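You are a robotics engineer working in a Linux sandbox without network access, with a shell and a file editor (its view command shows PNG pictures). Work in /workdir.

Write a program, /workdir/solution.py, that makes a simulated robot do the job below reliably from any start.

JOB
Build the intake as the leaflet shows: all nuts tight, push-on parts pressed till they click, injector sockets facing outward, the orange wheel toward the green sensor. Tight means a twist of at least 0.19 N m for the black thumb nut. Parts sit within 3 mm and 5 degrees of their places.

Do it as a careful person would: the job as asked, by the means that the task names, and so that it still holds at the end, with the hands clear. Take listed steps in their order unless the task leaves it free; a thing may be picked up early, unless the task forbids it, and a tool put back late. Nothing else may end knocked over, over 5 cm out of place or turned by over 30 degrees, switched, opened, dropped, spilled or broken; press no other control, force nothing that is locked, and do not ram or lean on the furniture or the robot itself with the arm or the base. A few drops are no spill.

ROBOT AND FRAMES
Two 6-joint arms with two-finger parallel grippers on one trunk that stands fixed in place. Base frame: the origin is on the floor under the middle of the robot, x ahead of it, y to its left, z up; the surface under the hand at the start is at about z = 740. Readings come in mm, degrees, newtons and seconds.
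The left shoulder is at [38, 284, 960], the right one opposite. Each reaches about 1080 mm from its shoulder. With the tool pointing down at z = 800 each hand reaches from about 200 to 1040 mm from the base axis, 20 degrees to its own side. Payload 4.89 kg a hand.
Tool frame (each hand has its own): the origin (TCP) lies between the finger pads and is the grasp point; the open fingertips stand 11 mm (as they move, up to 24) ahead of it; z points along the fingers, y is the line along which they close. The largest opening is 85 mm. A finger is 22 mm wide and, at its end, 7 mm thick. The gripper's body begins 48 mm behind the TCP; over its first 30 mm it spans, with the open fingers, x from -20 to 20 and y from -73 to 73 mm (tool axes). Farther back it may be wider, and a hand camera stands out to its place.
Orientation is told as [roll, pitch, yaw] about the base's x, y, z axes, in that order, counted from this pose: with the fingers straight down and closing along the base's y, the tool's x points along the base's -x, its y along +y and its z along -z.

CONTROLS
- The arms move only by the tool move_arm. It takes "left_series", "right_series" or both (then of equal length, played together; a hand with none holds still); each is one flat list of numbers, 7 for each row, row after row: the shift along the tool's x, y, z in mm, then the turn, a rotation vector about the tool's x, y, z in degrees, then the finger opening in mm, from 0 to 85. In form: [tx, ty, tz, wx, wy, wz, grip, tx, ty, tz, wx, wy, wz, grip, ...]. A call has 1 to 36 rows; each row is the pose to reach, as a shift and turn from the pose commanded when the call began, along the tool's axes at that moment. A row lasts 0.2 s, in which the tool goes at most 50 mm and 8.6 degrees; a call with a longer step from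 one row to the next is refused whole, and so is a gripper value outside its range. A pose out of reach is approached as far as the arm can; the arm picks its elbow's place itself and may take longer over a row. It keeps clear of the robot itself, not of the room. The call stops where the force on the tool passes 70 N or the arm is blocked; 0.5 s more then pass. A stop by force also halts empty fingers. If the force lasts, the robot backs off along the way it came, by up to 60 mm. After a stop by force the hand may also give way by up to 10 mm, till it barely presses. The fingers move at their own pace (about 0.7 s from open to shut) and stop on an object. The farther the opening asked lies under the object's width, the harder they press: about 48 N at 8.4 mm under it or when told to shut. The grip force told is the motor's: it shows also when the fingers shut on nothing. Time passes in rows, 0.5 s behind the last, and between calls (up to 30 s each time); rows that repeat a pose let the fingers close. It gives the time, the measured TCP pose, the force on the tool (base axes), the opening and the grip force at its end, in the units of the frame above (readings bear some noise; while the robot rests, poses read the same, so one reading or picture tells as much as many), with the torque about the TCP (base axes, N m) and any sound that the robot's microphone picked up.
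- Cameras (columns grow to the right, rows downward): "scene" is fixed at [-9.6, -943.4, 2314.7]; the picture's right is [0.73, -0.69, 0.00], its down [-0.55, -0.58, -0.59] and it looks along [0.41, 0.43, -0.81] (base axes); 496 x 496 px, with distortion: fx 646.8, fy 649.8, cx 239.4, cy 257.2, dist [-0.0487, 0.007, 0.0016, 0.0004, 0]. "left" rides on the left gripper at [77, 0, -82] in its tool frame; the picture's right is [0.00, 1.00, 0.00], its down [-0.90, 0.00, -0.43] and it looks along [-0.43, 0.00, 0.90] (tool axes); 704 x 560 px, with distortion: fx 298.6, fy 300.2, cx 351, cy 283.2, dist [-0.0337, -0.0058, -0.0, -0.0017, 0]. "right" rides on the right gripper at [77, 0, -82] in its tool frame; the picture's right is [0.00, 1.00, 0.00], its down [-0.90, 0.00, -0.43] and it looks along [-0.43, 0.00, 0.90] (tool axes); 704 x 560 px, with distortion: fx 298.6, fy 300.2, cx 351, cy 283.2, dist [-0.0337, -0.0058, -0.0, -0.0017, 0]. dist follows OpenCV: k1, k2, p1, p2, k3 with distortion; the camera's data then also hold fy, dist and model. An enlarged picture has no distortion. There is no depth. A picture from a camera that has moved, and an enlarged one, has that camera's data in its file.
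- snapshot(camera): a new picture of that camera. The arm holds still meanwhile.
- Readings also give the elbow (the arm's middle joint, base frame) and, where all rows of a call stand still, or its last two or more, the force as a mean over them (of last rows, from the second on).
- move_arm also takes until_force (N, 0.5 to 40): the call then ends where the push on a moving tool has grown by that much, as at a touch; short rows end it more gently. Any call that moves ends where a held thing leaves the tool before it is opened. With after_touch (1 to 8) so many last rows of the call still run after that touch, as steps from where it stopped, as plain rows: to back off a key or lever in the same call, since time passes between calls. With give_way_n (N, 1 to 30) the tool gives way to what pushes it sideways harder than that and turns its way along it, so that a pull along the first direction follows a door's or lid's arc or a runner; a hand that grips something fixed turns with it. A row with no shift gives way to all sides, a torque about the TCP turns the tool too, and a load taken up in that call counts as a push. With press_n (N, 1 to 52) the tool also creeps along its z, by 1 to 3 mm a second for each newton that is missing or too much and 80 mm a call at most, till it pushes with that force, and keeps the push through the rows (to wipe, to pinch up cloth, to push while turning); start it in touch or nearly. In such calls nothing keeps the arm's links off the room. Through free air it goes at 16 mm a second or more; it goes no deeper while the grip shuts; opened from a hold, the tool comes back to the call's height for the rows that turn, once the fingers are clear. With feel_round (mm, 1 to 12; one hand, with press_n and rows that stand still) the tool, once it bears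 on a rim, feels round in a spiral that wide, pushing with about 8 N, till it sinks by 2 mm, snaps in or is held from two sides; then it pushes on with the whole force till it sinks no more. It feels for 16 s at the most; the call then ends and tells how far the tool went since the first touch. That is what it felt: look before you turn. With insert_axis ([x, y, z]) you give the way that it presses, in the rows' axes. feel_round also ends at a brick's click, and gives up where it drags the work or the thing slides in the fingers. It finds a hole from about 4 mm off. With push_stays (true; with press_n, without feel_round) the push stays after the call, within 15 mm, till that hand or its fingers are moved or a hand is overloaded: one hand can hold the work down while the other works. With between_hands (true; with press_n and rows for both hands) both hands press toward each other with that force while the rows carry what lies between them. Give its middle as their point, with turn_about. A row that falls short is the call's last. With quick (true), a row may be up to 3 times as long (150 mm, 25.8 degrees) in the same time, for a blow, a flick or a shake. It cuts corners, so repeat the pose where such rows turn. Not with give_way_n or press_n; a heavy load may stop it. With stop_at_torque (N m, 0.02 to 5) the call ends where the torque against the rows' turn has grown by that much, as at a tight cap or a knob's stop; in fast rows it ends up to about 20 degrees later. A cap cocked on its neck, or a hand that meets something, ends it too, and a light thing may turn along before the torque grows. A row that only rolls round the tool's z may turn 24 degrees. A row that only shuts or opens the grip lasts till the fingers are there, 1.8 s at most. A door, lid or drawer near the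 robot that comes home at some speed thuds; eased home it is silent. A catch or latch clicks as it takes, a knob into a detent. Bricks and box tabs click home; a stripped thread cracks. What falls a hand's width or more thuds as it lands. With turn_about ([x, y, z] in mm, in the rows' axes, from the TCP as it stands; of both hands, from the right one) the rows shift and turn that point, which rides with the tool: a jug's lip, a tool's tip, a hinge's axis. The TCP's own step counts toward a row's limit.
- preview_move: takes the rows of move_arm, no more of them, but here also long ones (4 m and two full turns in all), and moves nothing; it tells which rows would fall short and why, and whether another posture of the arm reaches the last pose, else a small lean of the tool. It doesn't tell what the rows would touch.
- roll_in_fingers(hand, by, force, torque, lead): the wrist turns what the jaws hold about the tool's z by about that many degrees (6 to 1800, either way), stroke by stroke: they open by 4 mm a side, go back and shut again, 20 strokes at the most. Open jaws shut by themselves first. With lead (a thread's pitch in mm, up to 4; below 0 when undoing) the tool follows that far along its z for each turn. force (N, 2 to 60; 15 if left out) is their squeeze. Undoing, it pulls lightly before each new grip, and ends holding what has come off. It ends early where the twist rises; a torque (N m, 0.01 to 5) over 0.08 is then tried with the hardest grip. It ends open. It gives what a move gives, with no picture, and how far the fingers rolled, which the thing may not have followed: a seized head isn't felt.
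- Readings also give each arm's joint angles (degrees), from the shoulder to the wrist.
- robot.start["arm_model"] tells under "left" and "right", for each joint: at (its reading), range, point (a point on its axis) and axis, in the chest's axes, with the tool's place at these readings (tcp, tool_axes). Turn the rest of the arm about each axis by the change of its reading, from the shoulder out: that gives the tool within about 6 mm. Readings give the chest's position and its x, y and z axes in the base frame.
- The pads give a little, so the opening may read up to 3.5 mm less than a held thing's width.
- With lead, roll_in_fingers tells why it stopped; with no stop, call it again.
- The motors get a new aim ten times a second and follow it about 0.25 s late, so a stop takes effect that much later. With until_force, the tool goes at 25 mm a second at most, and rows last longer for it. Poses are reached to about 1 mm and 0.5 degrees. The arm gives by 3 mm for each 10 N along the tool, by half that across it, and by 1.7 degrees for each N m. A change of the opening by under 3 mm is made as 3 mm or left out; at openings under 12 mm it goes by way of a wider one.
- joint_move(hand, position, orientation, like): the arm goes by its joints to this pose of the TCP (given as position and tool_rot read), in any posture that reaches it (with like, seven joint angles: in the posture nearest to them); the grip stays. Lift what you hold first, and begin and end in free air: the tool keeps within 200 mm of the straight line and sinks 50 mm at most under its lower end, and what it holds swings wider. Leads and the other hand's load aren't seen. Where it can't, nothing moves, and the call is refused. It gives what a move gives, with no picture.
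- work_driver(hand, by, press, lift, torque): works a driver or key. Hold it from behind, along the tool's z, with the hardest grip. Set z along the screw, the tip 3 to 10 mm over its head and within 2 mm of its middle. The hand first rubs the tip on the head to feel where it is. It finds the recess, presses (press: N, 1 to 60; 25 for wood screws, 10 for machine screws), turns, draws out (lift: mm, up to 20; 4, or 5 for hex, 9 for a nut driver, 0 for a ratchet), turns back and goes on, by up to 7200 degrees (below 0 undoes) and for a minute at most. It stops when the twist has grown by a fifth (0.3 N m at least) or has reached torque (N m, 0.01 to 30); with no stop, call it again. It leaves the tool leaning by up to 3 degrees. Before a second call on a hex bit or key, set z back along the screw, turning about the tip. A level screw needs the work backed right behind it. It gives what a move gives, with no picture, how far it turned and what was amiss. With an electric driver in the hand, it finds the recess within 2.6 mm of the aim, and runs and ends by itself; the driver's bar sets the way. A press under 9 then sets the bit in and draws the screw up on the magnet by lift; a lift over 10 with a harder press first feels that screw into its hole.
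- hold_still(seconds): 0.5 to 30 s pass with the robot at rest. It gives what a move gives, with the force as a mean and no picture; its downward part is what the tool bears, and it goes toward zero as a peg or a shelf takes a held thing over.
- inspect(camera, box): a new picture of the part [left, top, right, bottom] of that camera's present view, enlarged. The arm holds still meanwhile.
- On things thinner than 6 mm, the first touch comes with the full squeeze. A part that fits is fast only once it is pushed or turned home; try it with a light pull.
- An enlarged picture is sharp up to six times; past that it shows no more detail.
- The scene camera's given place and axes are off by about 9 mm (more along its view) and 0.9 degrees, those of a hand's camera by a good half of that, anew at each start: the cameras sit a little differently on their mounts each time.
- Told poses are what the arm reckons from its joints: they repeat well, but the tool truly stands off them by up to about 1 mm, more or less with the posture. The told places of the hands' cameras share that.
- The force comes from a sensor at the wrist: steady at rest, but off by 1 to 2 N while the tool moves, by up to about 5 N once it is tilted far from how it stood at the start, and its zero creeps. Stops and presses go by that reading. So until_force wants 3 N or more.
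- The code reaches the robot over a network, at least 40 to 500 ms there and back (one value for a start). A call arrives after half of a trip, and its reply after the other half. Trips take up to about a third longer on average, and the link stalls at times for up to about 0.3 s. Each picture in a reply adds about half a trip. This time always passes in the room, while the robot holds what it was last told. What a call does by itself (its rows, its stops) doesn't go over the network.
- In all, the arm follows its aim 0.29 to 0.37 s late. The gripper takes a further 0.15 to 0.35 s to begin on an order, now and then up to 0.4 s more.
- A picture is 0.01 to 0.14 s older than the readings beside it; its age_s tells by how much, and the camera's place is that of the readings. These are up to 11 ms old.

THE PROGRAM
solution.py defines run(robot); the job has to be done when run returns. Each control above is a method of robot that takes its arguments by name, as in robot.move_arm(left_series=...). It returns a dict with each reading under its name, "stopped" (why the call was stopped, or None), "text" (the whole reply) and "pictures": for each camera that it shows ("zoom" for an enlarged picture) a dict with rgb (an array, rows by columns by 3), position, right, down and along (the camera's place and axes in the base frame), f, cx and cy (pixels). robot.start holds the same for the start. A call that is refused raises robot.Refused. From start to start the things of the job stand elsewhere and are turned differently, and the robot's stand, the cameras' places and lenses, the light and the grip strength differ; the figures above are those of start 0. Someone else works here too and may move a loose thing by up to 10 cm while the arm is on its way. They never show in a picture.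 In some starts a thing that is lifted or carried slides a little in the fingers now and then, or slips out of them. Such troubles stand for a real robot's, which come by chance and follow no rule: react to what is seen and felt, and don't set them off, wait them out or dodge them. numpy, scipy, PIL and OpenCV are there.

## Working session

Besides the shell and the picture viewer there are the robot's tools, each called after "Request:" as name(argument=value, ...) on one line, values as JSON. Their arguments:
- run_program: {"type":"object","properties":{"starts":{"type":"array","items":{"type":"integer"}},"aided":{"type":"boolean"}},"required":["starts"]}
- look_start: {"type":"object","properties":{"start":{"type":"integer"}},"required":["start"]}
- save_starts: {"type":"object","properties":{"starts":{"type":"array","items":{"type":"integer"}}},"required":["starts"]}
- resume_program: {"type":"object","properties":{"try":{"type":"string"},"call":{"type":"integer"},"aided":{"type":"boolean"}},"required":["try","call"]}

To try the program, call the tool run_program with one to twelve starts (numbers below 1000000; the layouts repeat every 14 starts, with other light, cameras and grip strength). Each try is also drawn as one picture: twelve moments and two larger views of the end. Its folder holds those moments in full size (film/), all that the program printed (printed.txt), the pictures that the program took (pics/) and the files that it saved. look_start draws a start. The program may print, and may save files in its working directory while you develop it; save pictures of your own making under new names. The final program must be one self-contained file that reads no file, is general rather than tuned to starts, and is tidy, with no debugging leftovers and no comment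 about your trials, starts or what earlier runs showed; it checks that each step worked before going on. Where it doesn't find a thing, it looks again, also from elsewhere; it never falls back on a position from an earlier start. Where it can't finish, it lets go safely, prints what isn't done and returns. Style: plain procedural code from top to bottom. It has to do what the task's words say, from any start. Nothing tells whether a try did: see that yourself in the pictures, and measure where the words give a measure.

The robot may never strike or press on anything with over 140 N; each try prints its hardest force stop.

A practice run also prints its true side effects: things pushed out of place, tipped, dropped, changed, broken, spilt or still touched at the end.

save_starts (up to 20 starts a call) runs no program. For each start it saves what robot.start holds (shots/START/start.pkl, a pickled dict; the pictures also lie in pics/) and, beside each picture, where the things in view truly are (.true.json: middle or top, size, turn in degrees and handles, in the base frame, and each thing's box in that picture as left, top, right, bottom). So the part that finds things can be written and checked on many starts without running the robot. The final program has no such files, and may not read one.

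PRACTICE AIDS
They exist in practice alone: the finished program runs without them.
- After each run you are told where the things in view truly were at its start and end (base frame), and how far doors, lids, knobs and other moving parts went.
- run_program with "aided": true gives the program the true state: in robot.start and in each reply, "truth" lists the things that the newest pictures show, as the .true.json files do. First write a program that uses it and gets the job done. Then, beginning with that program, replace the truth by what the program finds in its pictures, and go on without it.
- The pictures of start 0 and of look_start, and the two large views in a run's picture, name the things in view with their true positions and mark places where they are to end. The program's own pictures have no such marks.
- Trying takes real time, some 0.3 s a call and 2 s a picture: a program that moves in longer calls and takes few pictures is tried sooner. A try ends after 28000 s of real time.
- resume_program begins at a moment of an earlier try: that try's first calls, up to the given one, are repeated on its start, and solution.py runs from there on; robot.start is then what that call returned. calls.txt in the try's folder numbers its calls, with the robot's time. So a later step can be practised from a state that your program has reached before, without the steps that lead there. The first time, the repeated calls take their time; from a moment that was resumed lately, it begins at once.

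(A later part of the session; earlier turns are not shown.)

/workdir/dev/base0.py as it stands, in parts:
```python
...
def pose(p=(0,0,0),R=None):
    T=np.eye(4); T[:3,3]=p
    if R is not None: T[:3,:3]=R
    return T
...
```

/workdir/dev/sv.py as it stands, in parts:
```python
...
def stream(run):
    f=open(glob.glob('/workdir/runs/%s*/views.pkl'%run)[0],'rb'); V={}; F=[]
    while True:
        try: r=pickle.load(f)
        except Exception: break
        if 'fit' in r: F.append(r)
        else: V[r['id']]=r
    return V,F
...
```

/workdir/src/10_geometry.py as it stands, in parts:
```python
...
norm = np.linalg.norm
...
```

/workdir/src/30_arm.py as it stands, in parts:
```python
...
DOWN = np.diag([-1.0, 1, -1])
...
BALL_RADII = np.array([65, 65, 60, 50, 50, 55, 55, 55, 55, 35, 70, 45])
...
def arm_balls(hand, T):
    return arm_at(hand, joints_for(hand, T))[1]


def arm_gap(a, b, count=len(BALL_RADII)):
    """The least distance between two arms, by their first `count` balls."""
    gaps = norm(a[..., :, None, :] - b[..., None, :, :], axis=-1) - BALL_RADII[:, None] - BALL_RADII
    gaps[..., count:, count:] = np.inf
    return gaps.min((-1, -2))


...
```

```bash
cd /workdir && cat dev/hooks.py dev/x2.py dev/rep.py dev/step.sh dev/sv.py
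```

```text
# ================= DEV HOOKS
import time as _time, pickle as _pk, os as _os, traceback as _tb, resource as _rs
np.set_printoptions(precision=1, suppress=True, linewidth=200)
_LIMIT = 2900
_D = dict(n=0, clock=0, depth=0, step=0, stack=[], nv=0)
_LOG = open('log.txt', 'w'); _VF = open('views.pkl', 'wb')
def _log(*a): print('%4d %6.1f' % (_D['n'], _D['clock']), ' ' * _D['depth'], *a, file=_LOG, flush=True)
class _Stop(BaseException): pass
class _Rob:
    def __init__(s, r): s.r = r; s.start = r.start; s.Refused = r.Refused
    def __getattr__(s, name):
        def f(**k):
            try: r = getattr(s.r, name)(**k)
            except Exception as e: _log('REFUSED', name, e); raise
            _D['n'] += 1; _D['clock'] = r.get('clock', _D['clock'])
            ex = {a: b for a, b in r.items() if not a.startswith(('left', 'right', 'chest', 'stopped in', 'taken', 'stops so far')) and 'times; it' not in a and a not in ('text', 'clock', 'truth', 'pictures') and b is not None}
            if 'press' in _D['stack']: ex.pop('heard', 0)
            if ex and not (len(ex) == 1 and 'until_force' in k and 'changed by as much' in str(ex.get('stopped'))): _log('REPLY', name, ex)
            _D['reply'] = r
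            if 'left the tool' in str(r.get('stopped')):
                n = 'left' if 'left hand' in r['stopped'] else 'right'; b = thing_of('base')['pose'][:3, 3]
                _log('SLIP', n, 'at', np.array(r[n + '_position']), 'rel base', np.array(r[n + '_position']) - b, 'pick', _D.get('pick'), 'w', r[n + '_gripper_width'], r[n + '_grip_force'], r.get('heard'), _D['stack'][-2:])
            if _D['clock'] > _LIMIT: raise _Stop('time')
            if 'press' in _D['stack'] or 'start_thread' in _D['stack'] or name == 'roll_in_fingers':
                h = _D['hand']; n = h['name']; T = pose(r[n + '_position'], Rotation.from_euler('xyz', r[n + '_tool_rot'], degrees=True).as_matrix() @ DOWN) @ h['hold']
                d = (T - _D['seat'])[:3, 3] if 'press' not in _D['stack'] else np.array(r[n + '_position']) - _D['home'][:3, 3]; F = r[n + '_contact_force']
                if 'press' in _D['stack']: _D.setdefault('tr', []).append(('%.1f/%.0f' % (d[2], F[2])) + ('!' + r['heard'] if r.get('heard') else '')); _D['lat'] = max(_D.get('lat', (0,)), (norm(F[:2]), str(d[:2]), str(np.array(F[:2]))))
                else: _log('  .', d, 'F', np.array(F), 'M', r[n + '_moment'], 'w', r[n + '_gripper_width'])
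            return r
        return f
_grip = set_grip
def set_grip(hand, o):
    _grip(hand, o)
    if 'grasp' in _D['stack']: _log('grip', o, '->', hand['opening'], 'force', _D['reply'][hand['name'] + '_grip_force'])
def _brief(x):
    if isinstance(x, dict): return x.get('name') or (x.get('kind') and '%s%s' % (x['kind'], centre_of(x).round())) or ('hold' in x and 'leg[%s w%.0f %s last=%s%s cost%.1f]' % (x['hand']['name'], x['width'], x.get('pick_room'), x.get('last'), ' H' * ('second' in x), x['cost'])) or 'dict'
    if isinstance(x, np.ndarray): return str(x[:3, 3]) + 'l%.0f' % lean(x) if x.shape == (4, 4) else str(x) if x.size < 4 else 'arr'
    if isinstance(x, (list, tuple)): return '(' + ','.join(map(_brief, x)) + ')' if len(x) < 4 else 'n%d' % len(x)
    return '%.2f' % x if isinstance(x, float) else str(x)[:30]
def _wrap(name):
    g = globals()[name]
    def f(*a, **k):
        _log(name, *map(_brief, a)); _D['depth'] += 1; _D['stack'].append(name)
        if name == 'line_up': _D['hand'] = a[0]
        if name == 'press': _D['home'] = a[1]
        if name == 'grasp': _D['pick'] = (a[1]['kind'], a[2][:3, 3].round().tolist(), _D['clock'])
        try:
            r = g(*a, **k)
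            if name == 'line_up': _D['seat'] = r
            if name == 'press': _log('PRESS', ' '.join(_D.pop('tr', [])), 'lat', *_D.pop('lat', (0,))[1:])
            if r is not None and name not in ('look_at_held', 'search_perched', 'plan_route', 'overview', 'views_of', 'go_and_see', 'line_up', 'insert'): _log('->', _brief(r))
            return r
        except Trouble as e:
            if not getattr(e, 'seen', 0): e.seen = 1; _log('TROUBLE', e)
            raise
        finally: _D['depth'] -= 1; _D['stack'].pop()
    globals()[name] = f
for _n in 'calibrate survey look_for check_doubtful lose examine pick_up search_perched grasp put_down hand_over line_up press press_on_top start_thread tighten insert check_seated lay_aside route_for look_at_held'.split():
    if _n in globals(): _wrap(_n)
for _n in globals().get('_MORE', '').split(): _wrap(_n)
def _things(): return [{k: v for k, v in t.items() if k not in ('patches', 'drawn')} for t in world['things']]
_take = take_view
def take_view(hand, *a, **k):
    v = _take(hand, *a, **k); v['id'] = _D['n']; o = other(hand)
    _pk.dump(dict(id=v['id'], rgb=cv2.imencode('.jpg', v['rgb'], [1, 93, cv2.IMWRITE_JPEG_SAMPLING_FACTOR, cv2.IMWRITE_JPEG_SAMPLING_FACTOR_444])[1], f=v['f'], centre=v['centre'], camera=v['camera'], tool=v['tool'], opening=hand['opening'], other=(o['opening'], o['tool']),
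                  things=_things(), stack=list(_D['stack']), hold=hand.get('hold'), held=hand['held'] and hand['held']['kind'], table=world.get('table'), wood=world['wood'], truth=_D['reply'].get('truth'), step=_D['step']), _VF); _VF.flush()
    return v
_fit = fit_edges
def fit_edges(m, expected, views, give, *a, **k):
    T, q = _fit(m, expected, views, give, *a, **k); top = _D['stack'][-1] if _D['stack'] else ''
    if top not in ('survey', 'look_for') and '_search' not in _D['stack'] and views:
        kind = next((n for n in PIECES if model(n)['solids'] is m['solids']), 'pads'); R = views[0]['tool'][:3, :3] if top in ('look_at_held', 'hand_over') else np.eye(3)
        _log('fit', kind, 'v', [v.get('id') for v in views], 'q%.2f' % q, (apply(T, m['centre']) - apply(expected, m['centre'])) @ R, rotvec(T @ inv(expected)) @ R)
        _pk.dump(dict(fit=kind, ids=[v.get('id') for v in views], T=T, expected=expected, q=q, top=top, give=give), _VF)
    return T, q
_search = ranked
def ranked(kind, *a, **k):
    _D['stack'].append('_search')
    try: r = _search(kind, *a, **k)
    finally: _D['stack'].pop()
    _log('search', kind, [v.get('id') for v in a[1]][-3:], len(r), ' '.join('%.2f(%.2f)@%.0f,%.0f,%.0f/%.0f' % (x[0], x[1], *apply(x[2], model(kind)['centre']), angle(x[2][:3, 2], Z)) for x in r[:5])); return r
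_do = do_step
def do_step(*a):
    i = _D['step'] = STEPS.index(a); _log('=== STEP', i, a[0], 'cpu %.0f' % _time.process_time())
    if not _os.path.exists('ck%d.pkl' % i):
        _pk.dump(dict(n=_D['n'], things=_things(), table=world['table'], wood=world['wood'], hands=[{k: v for k, v in h.items() if k not in ('lens',)} | dict(lens={k: (v if k != 'rgb' else np.zeros(v.shape[:2] + (0,))) for k, v in h['lens'].items()}) for h in world['hands']]), open('ck%d.pkl' % i, 'wb'))
    if i > _STOP: raise _Stop('stop')
    return _do(*a)
_keep = keep_trying
def keep_trying(action, *a):
    def logged(*a):
        try: return action(*a)
        except Trouble as e:
            if not getattr(e, 'seen', 0): _log('TROUBLE', e)
            raise
        except Exception: _log('Error', _tb.format_exc()); raise
    ok = _keep(logged, *a)
    if not ok: _log('FAILED', a); print('FAILED', a)
    return ok or action is do_step
_run = run
def run(robot):
    global set_up, get_ready
    rob = _Rob(robot); steps = list(STEPS)
    if _RESUME:
        c = _pk.load(open('/workdir/runs/%s/ck%d.pkl' % _RESUME, 'rb')); _D['n'] = c['n']
        def set_up(r): world.update({'robot': r, 'lost': {}, 'searches in vain': {}, 'bad spots': [], 'clicks': 0}, **{k: c[k] for k in ('things', 'table', 'wood', 'hands')}); STEPS[:] = steps[_RESUME[1]:]
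        def get_ready(): STEPS[:] = steps
    try: _run(rob)
    except _Stop: pass
    except Exception: _log(_tb.format_exc()); print(_tb.format_exc()[-700:])
    _log('END cpu %.0f rss %d' % (_time.process_time(), _rs.getrusage(0).ru_maxrss / 1024))
# experiment: let parts fall on purpose to practise the recovery (not on the two far layouts)
_LIMIT = 4600
_rng = np.random.default_rng(); _ins = insert; _dropped = set()
def insert(hand, support, place, gap):
    i = _D['step']; b = thing_of('base')['pose'][:3, 3]; thing = hand['held']; kind = thing['kind']
    plain = norm(b[:2] - (907, -172)) < 15 or norm(b[:2] - (855, -70)) < 15
    if i not in _dropped and not plain and kind != 'cover' and (_rng.random() < 0.75 or i > 13 or i == 4):
        H = widened(height_map(others()), 12); over = _rng.random() < _OVER and kind != 'rail'
        pts = np.vstack([hand_points(60), apply(hand['hold'], model(kind)['skin'][::10])])
        for _ in range(60):
            xy = b[:2] + _rng.uniform((-130, -200), (-60 if i < 12 else 60, 200)) if over else hand['aim'][:2, 3] + _rng.uniform(-80, 80, 2)
            T = pose([*xy, 0], rot(_rng.normal(0, 18, 3)) @ hand['aim'][:3, :3])
            P = apply(T, pts); T = shifted(T, ((np.maximum(height_at(H, P), TABLE + 10) - P[:, 2]).max() + _rng.uniform(3, 15 if over else 60)) * Z)
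            rows = on_table(T[:3, 3], 90) and stance_cost(hand, T) < 9 and plan_way(hand, T)
            if rows:
                _dropped.add(i); glide(hand, rows); _log('DROP', kind, 'over' if over else 'table', (T @ hand['hold'])[:3, 3] - b)
                set_grip(hand, hand['width'] + 20)
                raise Trouble('not lost?')
    _dropped.add(i)
    return _ins(hand, support, place, gap)
_OVER = 0.35
# rep.py run_prefix [level] : short report of runs
import sys,glob,re
for f in sorted(sum([glob.glob('/workdir/runs/%s*/log.txt'%p) for p in sys.argv[1].split(',')],[])):
    print('#####',f.split('/')[-2]); pat=sys.argv[2] if len(sys.argv)>2 else 'TROUBLE|FAILED|REFUSED|END|Error|thud|crack|forget'
    step=''
    for l in open(f):
        m=re.search(r'=== STEP (\d+ \w+)',l)
        if m: step=m.group(1)
        if re.search(pat,l): print('[%s]'%step,re.sub(r'\s+',' ',l.strip())[:260])
#!/bin/bash
# step.sh run step [maxlines]
awk -v s="=== STEP $2 " 'index($0,"=== STEP")>0{p=index($0,s)>0} p' /workdir/runs/$1*/log.txt | grep -v "find_again\|-> [0-9.]*$\|look_at_held" | sed 's/  */ /g; s/ arr$//' | cut -c1-${4:-170} | head -${3:-60}
# usage: sv.py run id... : show views with the fits / known things drawn
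exec(open('/workdir/dev/lib.py').read())
def stream(run):
    f=open(glob.glob('/workdir/runs/%s*/views.pkl'%run)[0],'rb'); V={}; F=[]
    while True:
        try: r=pickle.load(f)
        except Exception: break
        if 'fit' in r: F.append(r)
        else: V[r['id']]=r
    return V,F
def getview(V,i):
    v=dict(V[i]); v['rgb']=cv2.imdecode(v['rgb'],1); world['wood']=v['wood']; world['table']=v['table']; world['things']=v['things']
    v['grippers']=[(gripper_pieces(round(min(85,v['opening']))),v['tool']),(gripper_pieces(round(min(85,v['other'][0])))+WRIST_PIECES,v['other'][1])]
    return v
if __name__=='__main__':
    V,F=stream(sys.argv[1]); ims=[]
    for a in sys.argv[2:]:
        i=int(a.rstrip('rk')); v=getview(V,i); im=bright(v['rgb'],.7)
        if a[-1]=='k': im=overlay(v,[t for t in v['things'] if not t.get('hand')])
        elif a[-1]!='r':
            for f in F:
                if i in f['ids'] and f['fit']!='pads': last=f; draw(im,v,model(f['fit']),f['T'],r=9)
        cv2.putText(im,a,(5,20),0,.7,(255,0,255),2); s=min(1,560/im.shape[1]) if len(sys.argv)>4 else 1
        ims.append(cv2.resize(im,None,fx=s,fy=s,interpolation=cv2.INTER_AREA))
    sheet(ims,min(3,len(ims)) if len(ims)!=4 else 2)
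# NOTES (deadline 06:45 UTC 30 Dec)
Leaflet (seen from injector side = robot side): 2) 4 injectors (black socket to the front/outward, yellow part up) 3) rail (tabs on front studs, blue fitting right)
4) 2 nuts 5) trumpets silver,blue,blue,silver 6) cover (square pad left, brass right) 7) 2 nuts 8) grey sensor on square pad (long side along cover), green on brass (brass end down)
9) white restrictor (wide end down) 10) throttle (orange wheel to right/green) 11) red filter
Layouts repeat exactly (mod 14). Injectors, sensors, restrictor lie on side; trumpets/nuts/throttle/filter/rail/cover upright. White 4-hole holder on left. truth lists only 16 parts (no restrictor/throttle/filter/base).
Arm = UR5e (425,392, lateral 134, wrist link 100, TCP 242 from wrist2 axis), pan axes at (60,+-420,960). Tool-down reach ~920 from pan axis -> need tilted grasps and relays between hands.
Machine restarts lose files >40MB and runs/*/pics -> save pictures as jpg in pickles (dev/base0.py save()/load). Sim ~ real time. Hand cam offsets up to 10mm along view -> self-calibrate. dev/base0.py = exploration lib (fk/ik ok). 
```

```bash
cd /workdir && for r in 020_start31 020_start39; do echo "#### $r"; dev/step.sh $r 1 60 200; done
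```

```text
#### 020_start31
 76 176.8 === STEP 1 injector cpu 84
 76 176.8 route_for injector[781. 364. 749.]
 76 176.8 -> leg[left w17 (6, 4, 0) last=True H cost3.8]
 76 176.8 route_for injector[793. 293. 749.]
 76 176.8 -> leg[left w17 (6, 4, 0) last=True H cost3.9]
 76 176.8 route_for injector[947. 271. 749.]
 76 176.8 -> leg[left w17 (6, 4, 0) last=True H cost5.8]
 77 179.6 examine injector[781. 364. 749.] leg[left w17 (6, 4, 0) last=True H cost3.8]
 81 188.7 search injector [81] 4 1.45(0.81)@782,365,748/90 1.45(0.81)@782,365,748/90 1.34(0.77)@782,365,748/91 1.14(0.58)@781,365,750/103
 81 188.7 fit injector v [81] q0.81 [-0. -0. -0.] [-0.1 0. -0. ]
 81 188.7 fit injector v [81] q0.81 [-0. -0. -0.] [-0. 0. 0.]
 81 188.7 -> True
 81 188.7 route_for injector[782. 365. 748.]
 81 188.7 -> leg[left w17 (6, 4, 0) last=True H cost3.7]
 81 188.7 pick_up injector[782. 365. 748.] leg[left w17 (6, 4, 0) last=True H cost3.7]
 83 191.8 fit injector v [83] q0.87 [ 0.4 0.2 -0. ] [-0. 0. 0.]
 83 191.8 grasp left injector[783. 365. 748.] [765.9 359.7 767.4]l1 17.00
 85 196.1 grip 0 -> 16.8 force 55.6
 86 197.6 hand_over left leg[right w17 None last=None cost1.8]
 89 205.0 fit injector v [89] q0.81 [-0.5 0. -0.2] [0. 0.4 0. ]
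 89 205.0 fit injector v [89] q0.81 [-0.6 0. -0.1] [0. 0.4 0. ]
 89 205.0 fit injector v [89] q0.71 [-0. 0.1 -0. ] [ 7.7 -0. -0. ]
 89 205.0 fit injector v [89] q0.81 [ 0. -0.1 0. ] [0.2 0. 0. ]
 93 213.7 fit injector v [93] q0.85 [ 0.9 -1.3 -0. ] [-0.3 0.3 -5.7]
 94 214.9 grasp right injector[539. -91. 986.] [ 550.1 -109. 994.3]l60 17.00
 96 219.4 grip 0 -> 16.8 force 55.6
 98 223.2 TROUBLE the left arm did not get through: None
 99 228.5 lay_aside right
 99 228.5 TROUBLE there is no room for the injector
 99 228.5 lay_aside right
 99 228.5 TROUBLE there is no room for the injector
 99 228.5 lay_aside right
 99 228.5 TROUBLE there is no room for the injector
 99 228.5 lay_aside right
 99 228.5 TROUBLE there is no room for the injector
 99 228.5 lay_aside right
 99 228.5 TROUBLE there is no room for the injector
 99 228.5 lay_aside right
 99 228.5 TROUBLE there is no room for the injector
 99 228.5 lay_aside right
 99 228.5 TROUBLE there is no room for the injector
 99 228.5 lay_aside right
 99 228.5 TROUBLE there is no room for the injector
 99 228.5 lay_aside right
 99 228.5 TROUBLE there is no room for the injector
 99 228.5 lay_aside right
 99 228.5 TROUBLE there is no room for the injector
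 99 228.5 lay_aside right
 99 228.5 TROUBLE there is no room for the injector
 99 228.5 FAILED ('injector', 'base', (-78, 32, 16))
 99 228.5 lay_aside right
 99 228.5 TROUBLE there is no room for the injector
 99 228.5 lay_aside right
 99 228.5 TROUBLE there is no room for the injector
 99 228.5 lay_aside right
 99 228.5 TROUBLE there is no room for the injector
 99 228.5 lay_aside right
 99 228.5 TROUBLE there is no room for the injector
 99 228.5 lay_aside right
 99 228.5 TROUBLE there is no room for the injector
#### 020_start39
 78 187.3 === STEP 1 injector cpu 72
 78 187.3 route_for injector[726. 141. 750.]
 78 187.3 -> leg[left w17 (2.5, 1.2, 3) last=True H cost12.9]
 78 187.3 route_for injector[403. 314. 748.]
 78 187.3 -> leg[left w17 (6, 4, 0) last=True H cost2.9]
 78 187.3 route_for injector[583. 461. 749.]
 78 187.3 -> leg[left w17 (6, 4, 0) last=True H cost3.4]
 79 190.7 examine injector[403. 314. 748.] leg[left w17 (6, 4, 0) last=True H cost2.9]
 84 201.1 search injector [84] 4 1.46(0.84)@402,315,748/90 1.45(0.83)@402,316,748/90 1.39(0.80)@402,316,748/91 1.13(0.56)@401,316,750/102
 84 201.1 fit injector v [84] q0.83 [-0.1 0. -0. ] [-0.2 0.2 -0. ]
 84 201.1 fit injector v [84] q0.83 [-0.1 0. -0. ] [-0. 0.1 0. ]
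 84 201.1 -> True
 84 201.1 route_for injector[402. 316. 748.]
 84 201.1 -> leg[left w17 (6, 4, 0) last=True H cost2.9]
 84 201.1 pick_up injector[402. 316. 748.] leg[left w17 (6, 4, 0) last=True H cost2.9]
 86 204.8 fit injector v [86] q0.89 [-0.3 0.2 -0. ] [ 0. -0. 0.]
 86 204.8 grasp left injector[402. 316. 748.] [384.3 316.8 767.6]l1 17.00
 88 209.5 grip 0 -> 16.6 force 51.7
 89 211.1 hand_over left leg[right w17 None last=None cost1.9]
 92 218.1 fit injector v [92] q0.88 [-0.6 -0. -0.2] [0. 0.6 0.2]
 92 218.1 fit injector v [92] q0.87 [-0.9 -0. 0.2] [0. 0.5 0.2]
 92 218.1 fit injector v [92] q0.71 [ 0.1 -0.2 0.1] [ 3.8 0. -0. ]
 92 218.1 fit injector v [92] q0.87 [-0.1 0.1 -0.1] [-0.2 0. 0. ]
 96 227.3 fit injector v [96] q0.85 [ 1.4 -0.2 0.4] [ 0.2 -0.2 -0.9]
 97 228.8 grasp right injector[539. -91. 985.] [ 550. -108.5 994.1]l61 17.00
 99 233.4 grip 0 -> 16.6 force 51.9
 101 237.4 TROUBLE the left arm did not get through: None
 102 242.8 lay_aside right
 102 242.8 TROUBLE there is no room for the injector
 102 242.8 lay_aside right
 102 242.8 TROUBLE there is no room for the injector
 102 242.8 lay_aside right
 102 242.8 TROUBLE there is no room for the injector
 102 242.8 lay_aside right
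 102 242.8 TROUBLE there is no room for the injector
 102 242.8 lay_aside right
 102 242.8 TROUBLE there is no room for the injector
 102 242.8 lay_aside right
 102 242.8 TROUBLE there is no room for the injector
 102 242.8 lay_aside right
 102 242.8 TROUBLE there is no room for the injector
 102 242.8 lay_aside right
 102 242.8 TROUBLE there is no room for the injector
 102 242.8 lay_aside right
 102 242.8 TROUBLE there is no room for the injector
 102 242.8 lay_aside right
 102 242.8 TROUBLE there is no room for the injector
 102 242.8 lay_aside right
 102 242.8 TROUBLE there is no room for the injector
 102 242.8 FAILED ('injector', 'base', (-78, 32, 16))
 102 242.8 lay_aside right
 102 242.8 TROUBLE there is no room for the injector
 102 242.8 lay_aside right
 102 242.8 TROUBLE there is no room for the injector
 102 242.8 lay_aside right
 102 242.8 TROUBLE there is no room for the injector
 102 242.8 lay_aside right
 102 242.8 TROUBLE there is no room for the injector
 102 242.8 lay_aside right
 102 242.8 TROUBLE there is no room for the injector
```

```bash
cd /workdir && sed -n 86,100p runs/020_start31/calls.txt | cut -c1-420; python - <<'P'
exec(open('/workdir/dev/lib.py').read())
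exec(open('/workdir/dev/sv.py').read().split("if __name__")[0])
np.set_printoptions(precision=2,suppress=True)
V,F=stream('020_start31')
for i in (89,93):
    v=V[i]; print(i,v['tool'],v['other'])
P
cat dev/lib.py
```

```text
86 197.6 s move_arm
87 203.1 s move_arm
88 205.0 s move_arm
89 205.0 s inspect
90 207.1 s move_arm
91 212.0 s move_arm
92 213.7 s move_arm
93 213.7 s inspect
94 214.9 s move_arm
95 217.2 s move_arm
96 219.4 s move_arm
97 221.3 s move_arm
98 223.2 s move_arm
99 228.5 s move_arm
89 [[ -0.62   0.35   0.71 512.81]
 [  0.61   0.77   0.15 -87.98]
 [ -0.49   0.53  -0.69 986.51]
 [  0.     0.     0.     1.  ]] (30.4, array([[  -1. ,   -0. ,    0. ,  440.6],
       [  -0. ,    1. ,   -0. , -560.4],
       [   0. ,   -0. ,   -1. , 1069.6],
       [   0. ,    0. ,    0. ,    1. ]]))
93 [[   0.6     0.51   -0.62  573.5 ]
 [   0.77   -0.16    0.62 -133.02]
 [   0.22   -0.84   -0.49 1012.25]
 [   0.      0.      0.      1.  ]] (16.8, array([[ -0.61,   0.35,   0.71, 512.4 ],
       [  0.61,   0.77,   0.15, -88.3 ],
       [ -0.49,   0.53,  -0.69, 986.6 ],
       [  0.  ,   0.  ,   0.  ,   1.  ]]))
import glob,pickle,time,sys
for f in sorted(glob.glob('/workdir/src/*.py')): exec(compile(open(f).read(),f,'exec'))
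np.set_printoptions(precision=2,suppress=True,linewidth=170)
REF={**pickle.load(open('/workdir/data/ref_a.pkl','rb')),**pickle.load(open('/workdir/data/ref_b.pkl','rb'))}
def load(f): return [dict(p,rgb=cv2.imdecode(p['rgb'],1)) for p in pickle.load(open(f,'rb'))]
def sheet(ims,n,f='/workdir/v/a.png'):
    h=max(i.shape[0] for i in ims); w=max(i.shape[1] for i in ims)
    ims=[np.pad(i,((0,h-i.shape[0]),(0,w-i.shape[1]),(0,0))) for i in ims]; ims+=[ims[0]*0]*(-len(ims)%n)
    cv2.imwrite(f,np.vstack([np.hstack(ims[k:k+n]) for k in range(0,len(ims),n)]))
def bright(rgb,g=.7): return np.ascontiguousarray((255*(rgb[...,::-1]/255.)**g).astype('u1'))
def draw(im,view,m,T,col=(0,255,0),known=(),r=12):
    e=visible_edges(m,T,view,known)
    for u,v in project(view,apply(T,e[:,0])): cv2.circle(im,(int(u*16),int(v*16)),r,col,-1,cv2.LINE_AA,4)
import json
world={}
MOUNTS=pickle.load(open('/workdir/data/mounts.pkl','rb'))
NAMES={'red fuel rail':'rail','carbon plenum cover':'cover','short silver trumpet':'silver trumpet','long blue trumpet':'blue trumpet','fuel injector':'injector','black thumb nut':'nut','grey pressure sensor':'grey sensor','green temperature sensor':'green sensor'}
def truth(n):
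    out=[]
    for c in ('scene','left','right'):
        for t in json.load(open(f'/workdir/shots/{n}/pics/000_{c}.true.json'))['things']:
            if not any(norm(np.subtract(t['centre'],o['centre']))<2 for o in out): out.append(t)
    return out
def survey_views(n,tags=('survey',),low=False):
    V=[]
    for p in load(f'/workdir/data/s{n}.pkl'):
        if p['tag'] in tags and (low or p['position'][2]>1050):
            h=p['hand']; v=make_view(p,dict(mount=MOUNTS[n,h])); v['grippers']=[(gripper_pieces(85),v['tool'])]; V.append(v)
    return V
PAL=np.array([(120,190,230),(60,100,130),(0,0,0),(90,80,80),(170,160,160),(255,255,255),(0,0,255),(30,0,110),(255,60,0),(0,160,0),(0,255,255),(0,130,255),(0,150,150),(120,200,120),(90,80,80),(255,0,255)],'u1')
def overlay(v,known,scale=1):
    im=bright(v['rgb'],.8)
    if scale!=1: im=cv2.resize(im,None,fx=scale,fy=scale,interpolation=cv2.INTER_CUBIC); v=dict(v,f=v['f']*scale,centre=(v['centre']+.5)*scale-.5,rgb=im)
    for t in known: draw(im,v,model(t['kind']),t['pose'],known=[k for k in known if k is not t],r=10)
    return im
def crop(v,P,rad,px=280):
    c=project(v,np.array(P,float)); r=rad*v['f']/((P-v['camera'][:3,3])@v['camera'][:3,2]); s=px/2/r
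    M=np.array([[s,0,px/2-s*c[0]],[0,s,px/2-s*c[1]]]); w=dict(v,rgb=cv2.warpAffine(v['rgb'],M,(px,px),flags=cv2.INTER_CUBIC),f=v['f']*s,centre=M@np.r_[v['centre'],1]); w.pop('tone',0)
    w['shades']=cv2.warpAffine(shades(v),M,(px,px),flags=cv2.INTER_NEAREST); return w
```

```bash
cd /workdir && diff <(sed -n '/^def meeting/,/^def hand_over_leg/p' data/src_017/50_planning.py) <(sed -n '/^def meeting/,/^def hand_over_leg/p' src/50_planning.py); grep -h "grasp.*l[3-9][0-9] " runs/017*/log.txt runs/020*/log.txt | awk '{print $4,$5,$6,$7,$8,$9,$10,$11,$12}' | sort | uniq -c | sort -rn | head -30
```

```text
3c3
<     turns = pairs(np.concatenate([[np.eye(4)], pairs(spins(45), turn(30 * X))]), spins(15))
---
>     turns = pairs(np.concatenate([[np.eye(4)], pairs(spins(45), turn(np.outer((30, 60, 90), X)))]), spins(15))
8c8
<     heights = widened(height_map(), 20)
---
>     heights = widened(height_map(others()), 20)
16c16
< def hand_over_leg(giver, kind, options, goals, maps, most_lean):
---
> def hand_over_leg(kind, options, goals, maps, most_lean):
      1 right silver trumpet[ 564. -683. 762.] [ 540.2 -681.8
      1 right restrictor[1012. -522. 764.] [ 995.8 -501. 770.6]l47 47
      1 right restrictor[1012. -521. 764.] [ 995.7 -500.3 770.6]l47 47
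      1 right restrictor[ 921. -443. 764.] [ 926.5 -467.7 771.3]l41
      1 right restrictor[ 781. -249. 764.] [ 754.6 -245.3 770.7]l46
      1 right restrictor[ 766. -248. 764.] [ 740. -246.4 770.8]l46
      1 right restrictor[ 685. -404. 764.] [ 711.7 -404.3 770.6]l46
      1 right restrictor[ 685. -404. 764.] [ 710. -404.4 771.6]l39
      1 right restrictor[ 676. -558. 764.] [ 688.6 -582. 769.5]l54
      1 right restrictor[ 676. -557. 764.] [ 689. -581.1 769.3]l54
      1 right restrictor[ 668. -318. 764.] [ 680.6 -342.6 769.9]l54
      1 right restrictor[ 636. -246. 764.] [ 622.8 -269. 771.
      1 right restrictor[ 631. -430. 764.] [ 641.9 -454.9 769.7]l54
      1 right restrictor[ 607. -350. 764.] [ 623.2 -371.6 769.5]l54
      1 right restrictor[ 575. -399. 764.] [ 548.3 -399.2 770.4]l47
      1 right restrictor[ 561. -217. 764.] [ 583.9 -230.4 770.9]l46
      1 right restrictor[ 526. -190. 764.] [ 500.1 -193.2 770.9]l46
      1 right restrictor[ 524. -463. 764.] [ 517.3 -489.4 769.3]l54
      1 right nut[ 560. -215. 752.] [ 568.7 -199.2 764.1]l53
      1 right injector[539. -92. 985.] [ 549.4 -108.8 994.5]l60 17.00
      1 right injector[539. -92. 985.] [ 548.1 -109.1 996. ]l59
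      1 right injector[539. -92. 984.] [ 549.1 -109.1 994. ]l59
      1 right injector[539. -91. 986.] [ 550.1 -109. 994.3]l60 17.00
      1 right injector[539. -91. 985.] [ 550. -108.5 994.1]l61 17.00
      1 right injector[534. -86. 992.] [ 538.7 -98.6 1009.8]l30 17.00
      1 right injector[534. -85. 993.] [ 539.6 -97. 1010.8]l31 17.00
      1 right injector[533. -85. 994.] [ 539. -97.3 1012.1]l31 17.00
      1 right injector[533. -85. 993.] [ 539.4 -97.6 1010. ]l30
      1 right injector[533. -84. 996.] [ 539.5 -96.9 1013.9]l30 17.00
      1 right injector[533. -84. 993.] [ 537.9 -96.4 1011.1]l30 17.00
```

```bash
cd /workdir && cat > solution.py <<'P'
import numpy as np
def run(robot):
    s=robot.start
    print({k:s[k] for k in s if k.startswith(('left','right'))})
    rows=[]
    for k in range(1,7): rows+=[0,0,-110*k/6,0,0,0,26.8]
    try: print(robot.preview_move(left_series=rows)['text'])
    except Exception as e: print(e)
    r=robot.move_arm(left_series=rows)
    print(r['text'])
P
```

```text
(no output)
```

Request:
resume_program(try="020_start31", call=97)

```text
start 31: the program ran to its end; ended at 223 s after 2 calls; force stops 0; side effects: in injector2 is still touched; picture: runs/021_start31/film.png
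truly, at the start (base frame, mm): red fuel rail middle [724.0, 132.0, 754.0], turned 165.0 degrees; carbon plenum cover middle [549.0, -146.0, 769.0], turned -84.0 degrees; short silver trumpet middle [754.0, -648.0, 758.0], turned -88.0 degrees; long blue trumpet middle [840.0, -415.0, 767.0], turned 134.0 degrees; long blue trumpet middle [559.0, -555.0, 767.0], turned 72.0 degrees; short silver trumpet middle [599.0, -374.0, 758.0], turned -88.0 degrees; fuel injector middle [949.0, 273.0, 748.0], turned -52.0 degrees; fuel injector middle [545.0, 339.0, 748.0], turned -159.0 degrees; fuel injector middle [783.0, 365.0, 748.0], turned 90.0 degrees; fuel injector middle [795.0, 295.0, 748.0], turned 101.0 degrees; black thumb nut middle [509.0, 83.0, 747.0], turned -38.0 degrees; black thumb nut middle [720.0, 311.0, 747.0], turned -149.0 degrees; black thumb nut middle [530.0, 216.0, 747.0], turned -175.0 degrees; black thumb nut middle [491.0, 286.0, 747.0], turned 134.0 degrees; grey pressure sensor middle [491.0, -432.0, 750.0], turned -132.0 degrees; green temperature sensor middle [676.0, -500.0, 749.0], turned -153.0 degrees
truly, at the end (base frame, mm): red fuel rail middle [724.0, 132.0, 754.0], turned 165.0 degrees; carbon plenum cover middle [549.0, -146.0, 769.0], turned -84.0 degrees; short silver trumpet middle [754.0, -648.0, 758.0], turned -88.0 degrees; long blue trumpet middle [840.0, -415.0, 767.0], turned 134.0 degrees; long blue trumpet middle [559.0, -555.0, 767.0], turned 72.0 degrees; short silver trumpet middle [599.0, -374.0, 758.0], turned -88.0 degrees; fuel injector middle [949.0, 273.0, 748.0], turned -52.0 degrees; fuel injector middle [675.0, -24.0, 782.0], turned -90.0 degrees; fuel injector middle [538.0, -92.0, 985.0], turned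 -178.0 degrees; fuel injector middle [795.0, 295.0, 748.0], turned 101.0 degrees; black thumb nut middle [509.0, 83.0, 747.0], turned -38.0 degrees; black thumb nut middle [720.0, 311.0, 747.0], turned -149.0 degrees; black thumb nut middle [530.0, 216.0, 747.0], turned -175.0 degrees; black thumb nut middle [491.0, 286.0, 747.0], turned 134.0 degrees; green temperature sensor middle [676.0, -500.0, 749.0], turned -153.0 degrees; white restrictor middle [798.0, -329.0, 764.0], turned -176.0 degrees
{'left_position': [512.2, -88.5, 986.8], 'left_tool_rot': [37.4, -29.6, -45.0], 'left_contact_force': [2.0, 1.2, 2.5], 'left_mean force': [1.9, 1.26, 2.47], 'left_moment': [-0.23, 0.41, -0.07], 'left_gripper_width': 27.3, 'left_grip_force': 0.2, 'left_joint angles': [50.1, 26.7, 0.0, 99.2, 151.8, 129.8, 5.8], 'left_elbow': [176.9, 269.2, 1339.9], 'right_position': [550.4, -108.7, 994.9], 'right_tool_rot': [-58.4, 17.5, -124.7], 'right_contact_force': [-2.7, -1.7, 1.9], 'right_mean force': [-2.72, -1.73, 1.85], 'right_moment': [-0.02, -0.45, -0.45], 'right_gripper_width': 16.8, 'right_grip_force': 56.2, 'right_joint angles': [2.6, 30.0, 0.0, 80.4, 61.0, 50.2, 98.5], 'right_elbow': [271.8, -402.9, 1327.9], "left joints allow a turn about the tool's z of": [180.0, -170.0]}
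left hand would fall short: row 6 (row 6: the arm would meet the other arm; short by 21.0 mm and 0.0 degrees; no clear posture reaches the last pose from here; it does with the tool turned by [-9.0, 9.0, -7.0] degrees about the base axes)
clock: 223.2
left_position: [448.6, -102.4, 1048.7]
left_tool_rot: [37.4, -29.6, -45.0]
left_contact_force: [2.3, 1.3, 3.0]
left_moment: [-0.26, 0.46, -0.1]
left_gripper_width: 27.3
left_grip_force: 0.0
left_joint angles: [55.8, 19.8, 0.0, 97.7, 138.9, 132.1, 12.8]
left_elbow: [134.8, 297.0, 1359.9]
left hand out of reach, approached as far as the arm can: row 6 (row 6: the arm would meet the other arm; short by 21.0 mm and 0.0 degrees)
right_position: [550.3, -108.7, 994.8]
right_tool_rot: [-58.4, 17.5, -124.7]
right_contact_force: [-2.7, -1.8, 1.9]
right_moment: [-0.01, -0.46, -0.45]
right_gripper_width: 16.8
right_grip_force: 55.9
right_joint angles: [2.6, 30.0, 0.0, 80.4, 61.0, 50.2, 98.5]
right_elbow: [271.8, -402.9, 1327.9]
left joints allow a turn about the tool's z of: [180.0, -160.0]
chest position: [-0.2, -0.1, 959.9]
chest axes: [[1.0, 0.0, 0.0], [0.0, 1.0, 0.0], [0.0, 0.0, 1.0]]
```

```bash
cd /workdir && python - <<'P'
exec(open('/workdir/dev/lib.py').read())
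L,R=[dict(name=n,side=s,shoulder=np.array([60,420*s,960])) for n,s in (('l',1),('r',-1))]
def P(p,r): return pose(p,Rotation.from_euler('xyz',r,degrees=True).as_matrix()@DOWN)
B=P([550.3,-108.7,994.8],[-58.4,17.5,-124.7])
for p in ([512.2,-88.5,986.8],[448.6,-102.4,1048.7]):
    A=P(p,[37.4,-29.6,-45.0]); a,b=arm_balls(L,A),arm_balls(R,B)
    g=norm(a[:,None]-b[None],axis=-1)-BALL_RADII[:,None]-BALL_RADII
    print(arm_gap(a,b,8)); print(g.round())
P
```

```text
116.87480824861777
[[425. 484. 613. 670. 723. 783. 688. 736. 654. 637. 577. 562.]
 [379. 365. 502. 569. 631. 701. 608. 675. 611. 599. 551. 549.]
 [460. 428. 570. 610. 654. 707. 599. 658. 593. 565. 533. 531.]
 [362. 341. 482. 501. 533. 580. 469. 522. 452. 426. 388. 385.]
 [301. 293. 427. 424. 444. 483. 371. 417. 341. 317. 274. 268.]
 [263. 272. 389. 360. 363. 390. 279. 314. 230. 210. 156. 147.]
 [136. 188. 301. 302. 334. 387. 303. 351. 273. 285. 204. 199.]
 [117. 120. 226. 208. 236. 293. 214. 273. 207. 234. 154. 164.]
 [188. 207. 296. 244. 240. 269. 178. 213. 132. 152.  65.  67.]
 [252. 308. 400. 355. 348. 368. 275. 291. 197. 199. 111.  92.]
 [240. 266. 345. 275. 248. 253. 157. 168.  73.  83. -11. -22.]
 [313. 343. 416. 337. 298. 287. 191. 183.  83.  84. -10. -37.]]
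54.90980741756766
[[457. 514. 644. 705. 760. 821. 725. 775. 694. 675. 617. 601.]
 [431. 422. 556. 630. 695. 766. 674. 741. 677. 664. 616. 613.]
 [493. 463. 604. 653. 700. 757. 650. 711. 646. 619. 586. 583.]
 [374. 348. 490. 523. 564. 618. 511. 570. 503. 480. 442. 440.]
 [290. 269. 409. 424. 458. 508. 402. 459. 390. 372. 328. 326.]
 [222. 210. 339. 331. 353. 398. 294. 346. 274. 265. 211. 210.]
 [108. 141. 267. 299. 352. 421. 344. 405. 338. 354. 278. 279.]
 [ 75.  55. 179. 201. 257. 333. 266. 338. 284. 316. 239. 253.]
 [123. 129. 233. 210. 235. 289. 209. 266. 198. 226. 145. 154.]
 [182. 235. 338. 318. 334. 376. 288. 326. 243. 254. 169. 160.]
 [165. 183. 274. 225. 223. 255. 165. 203. 123. 144.  58.  61.]
 [235. 258. 341. 278. 261. 276. 182. 204. 115. 130.  38.  34.]]
```

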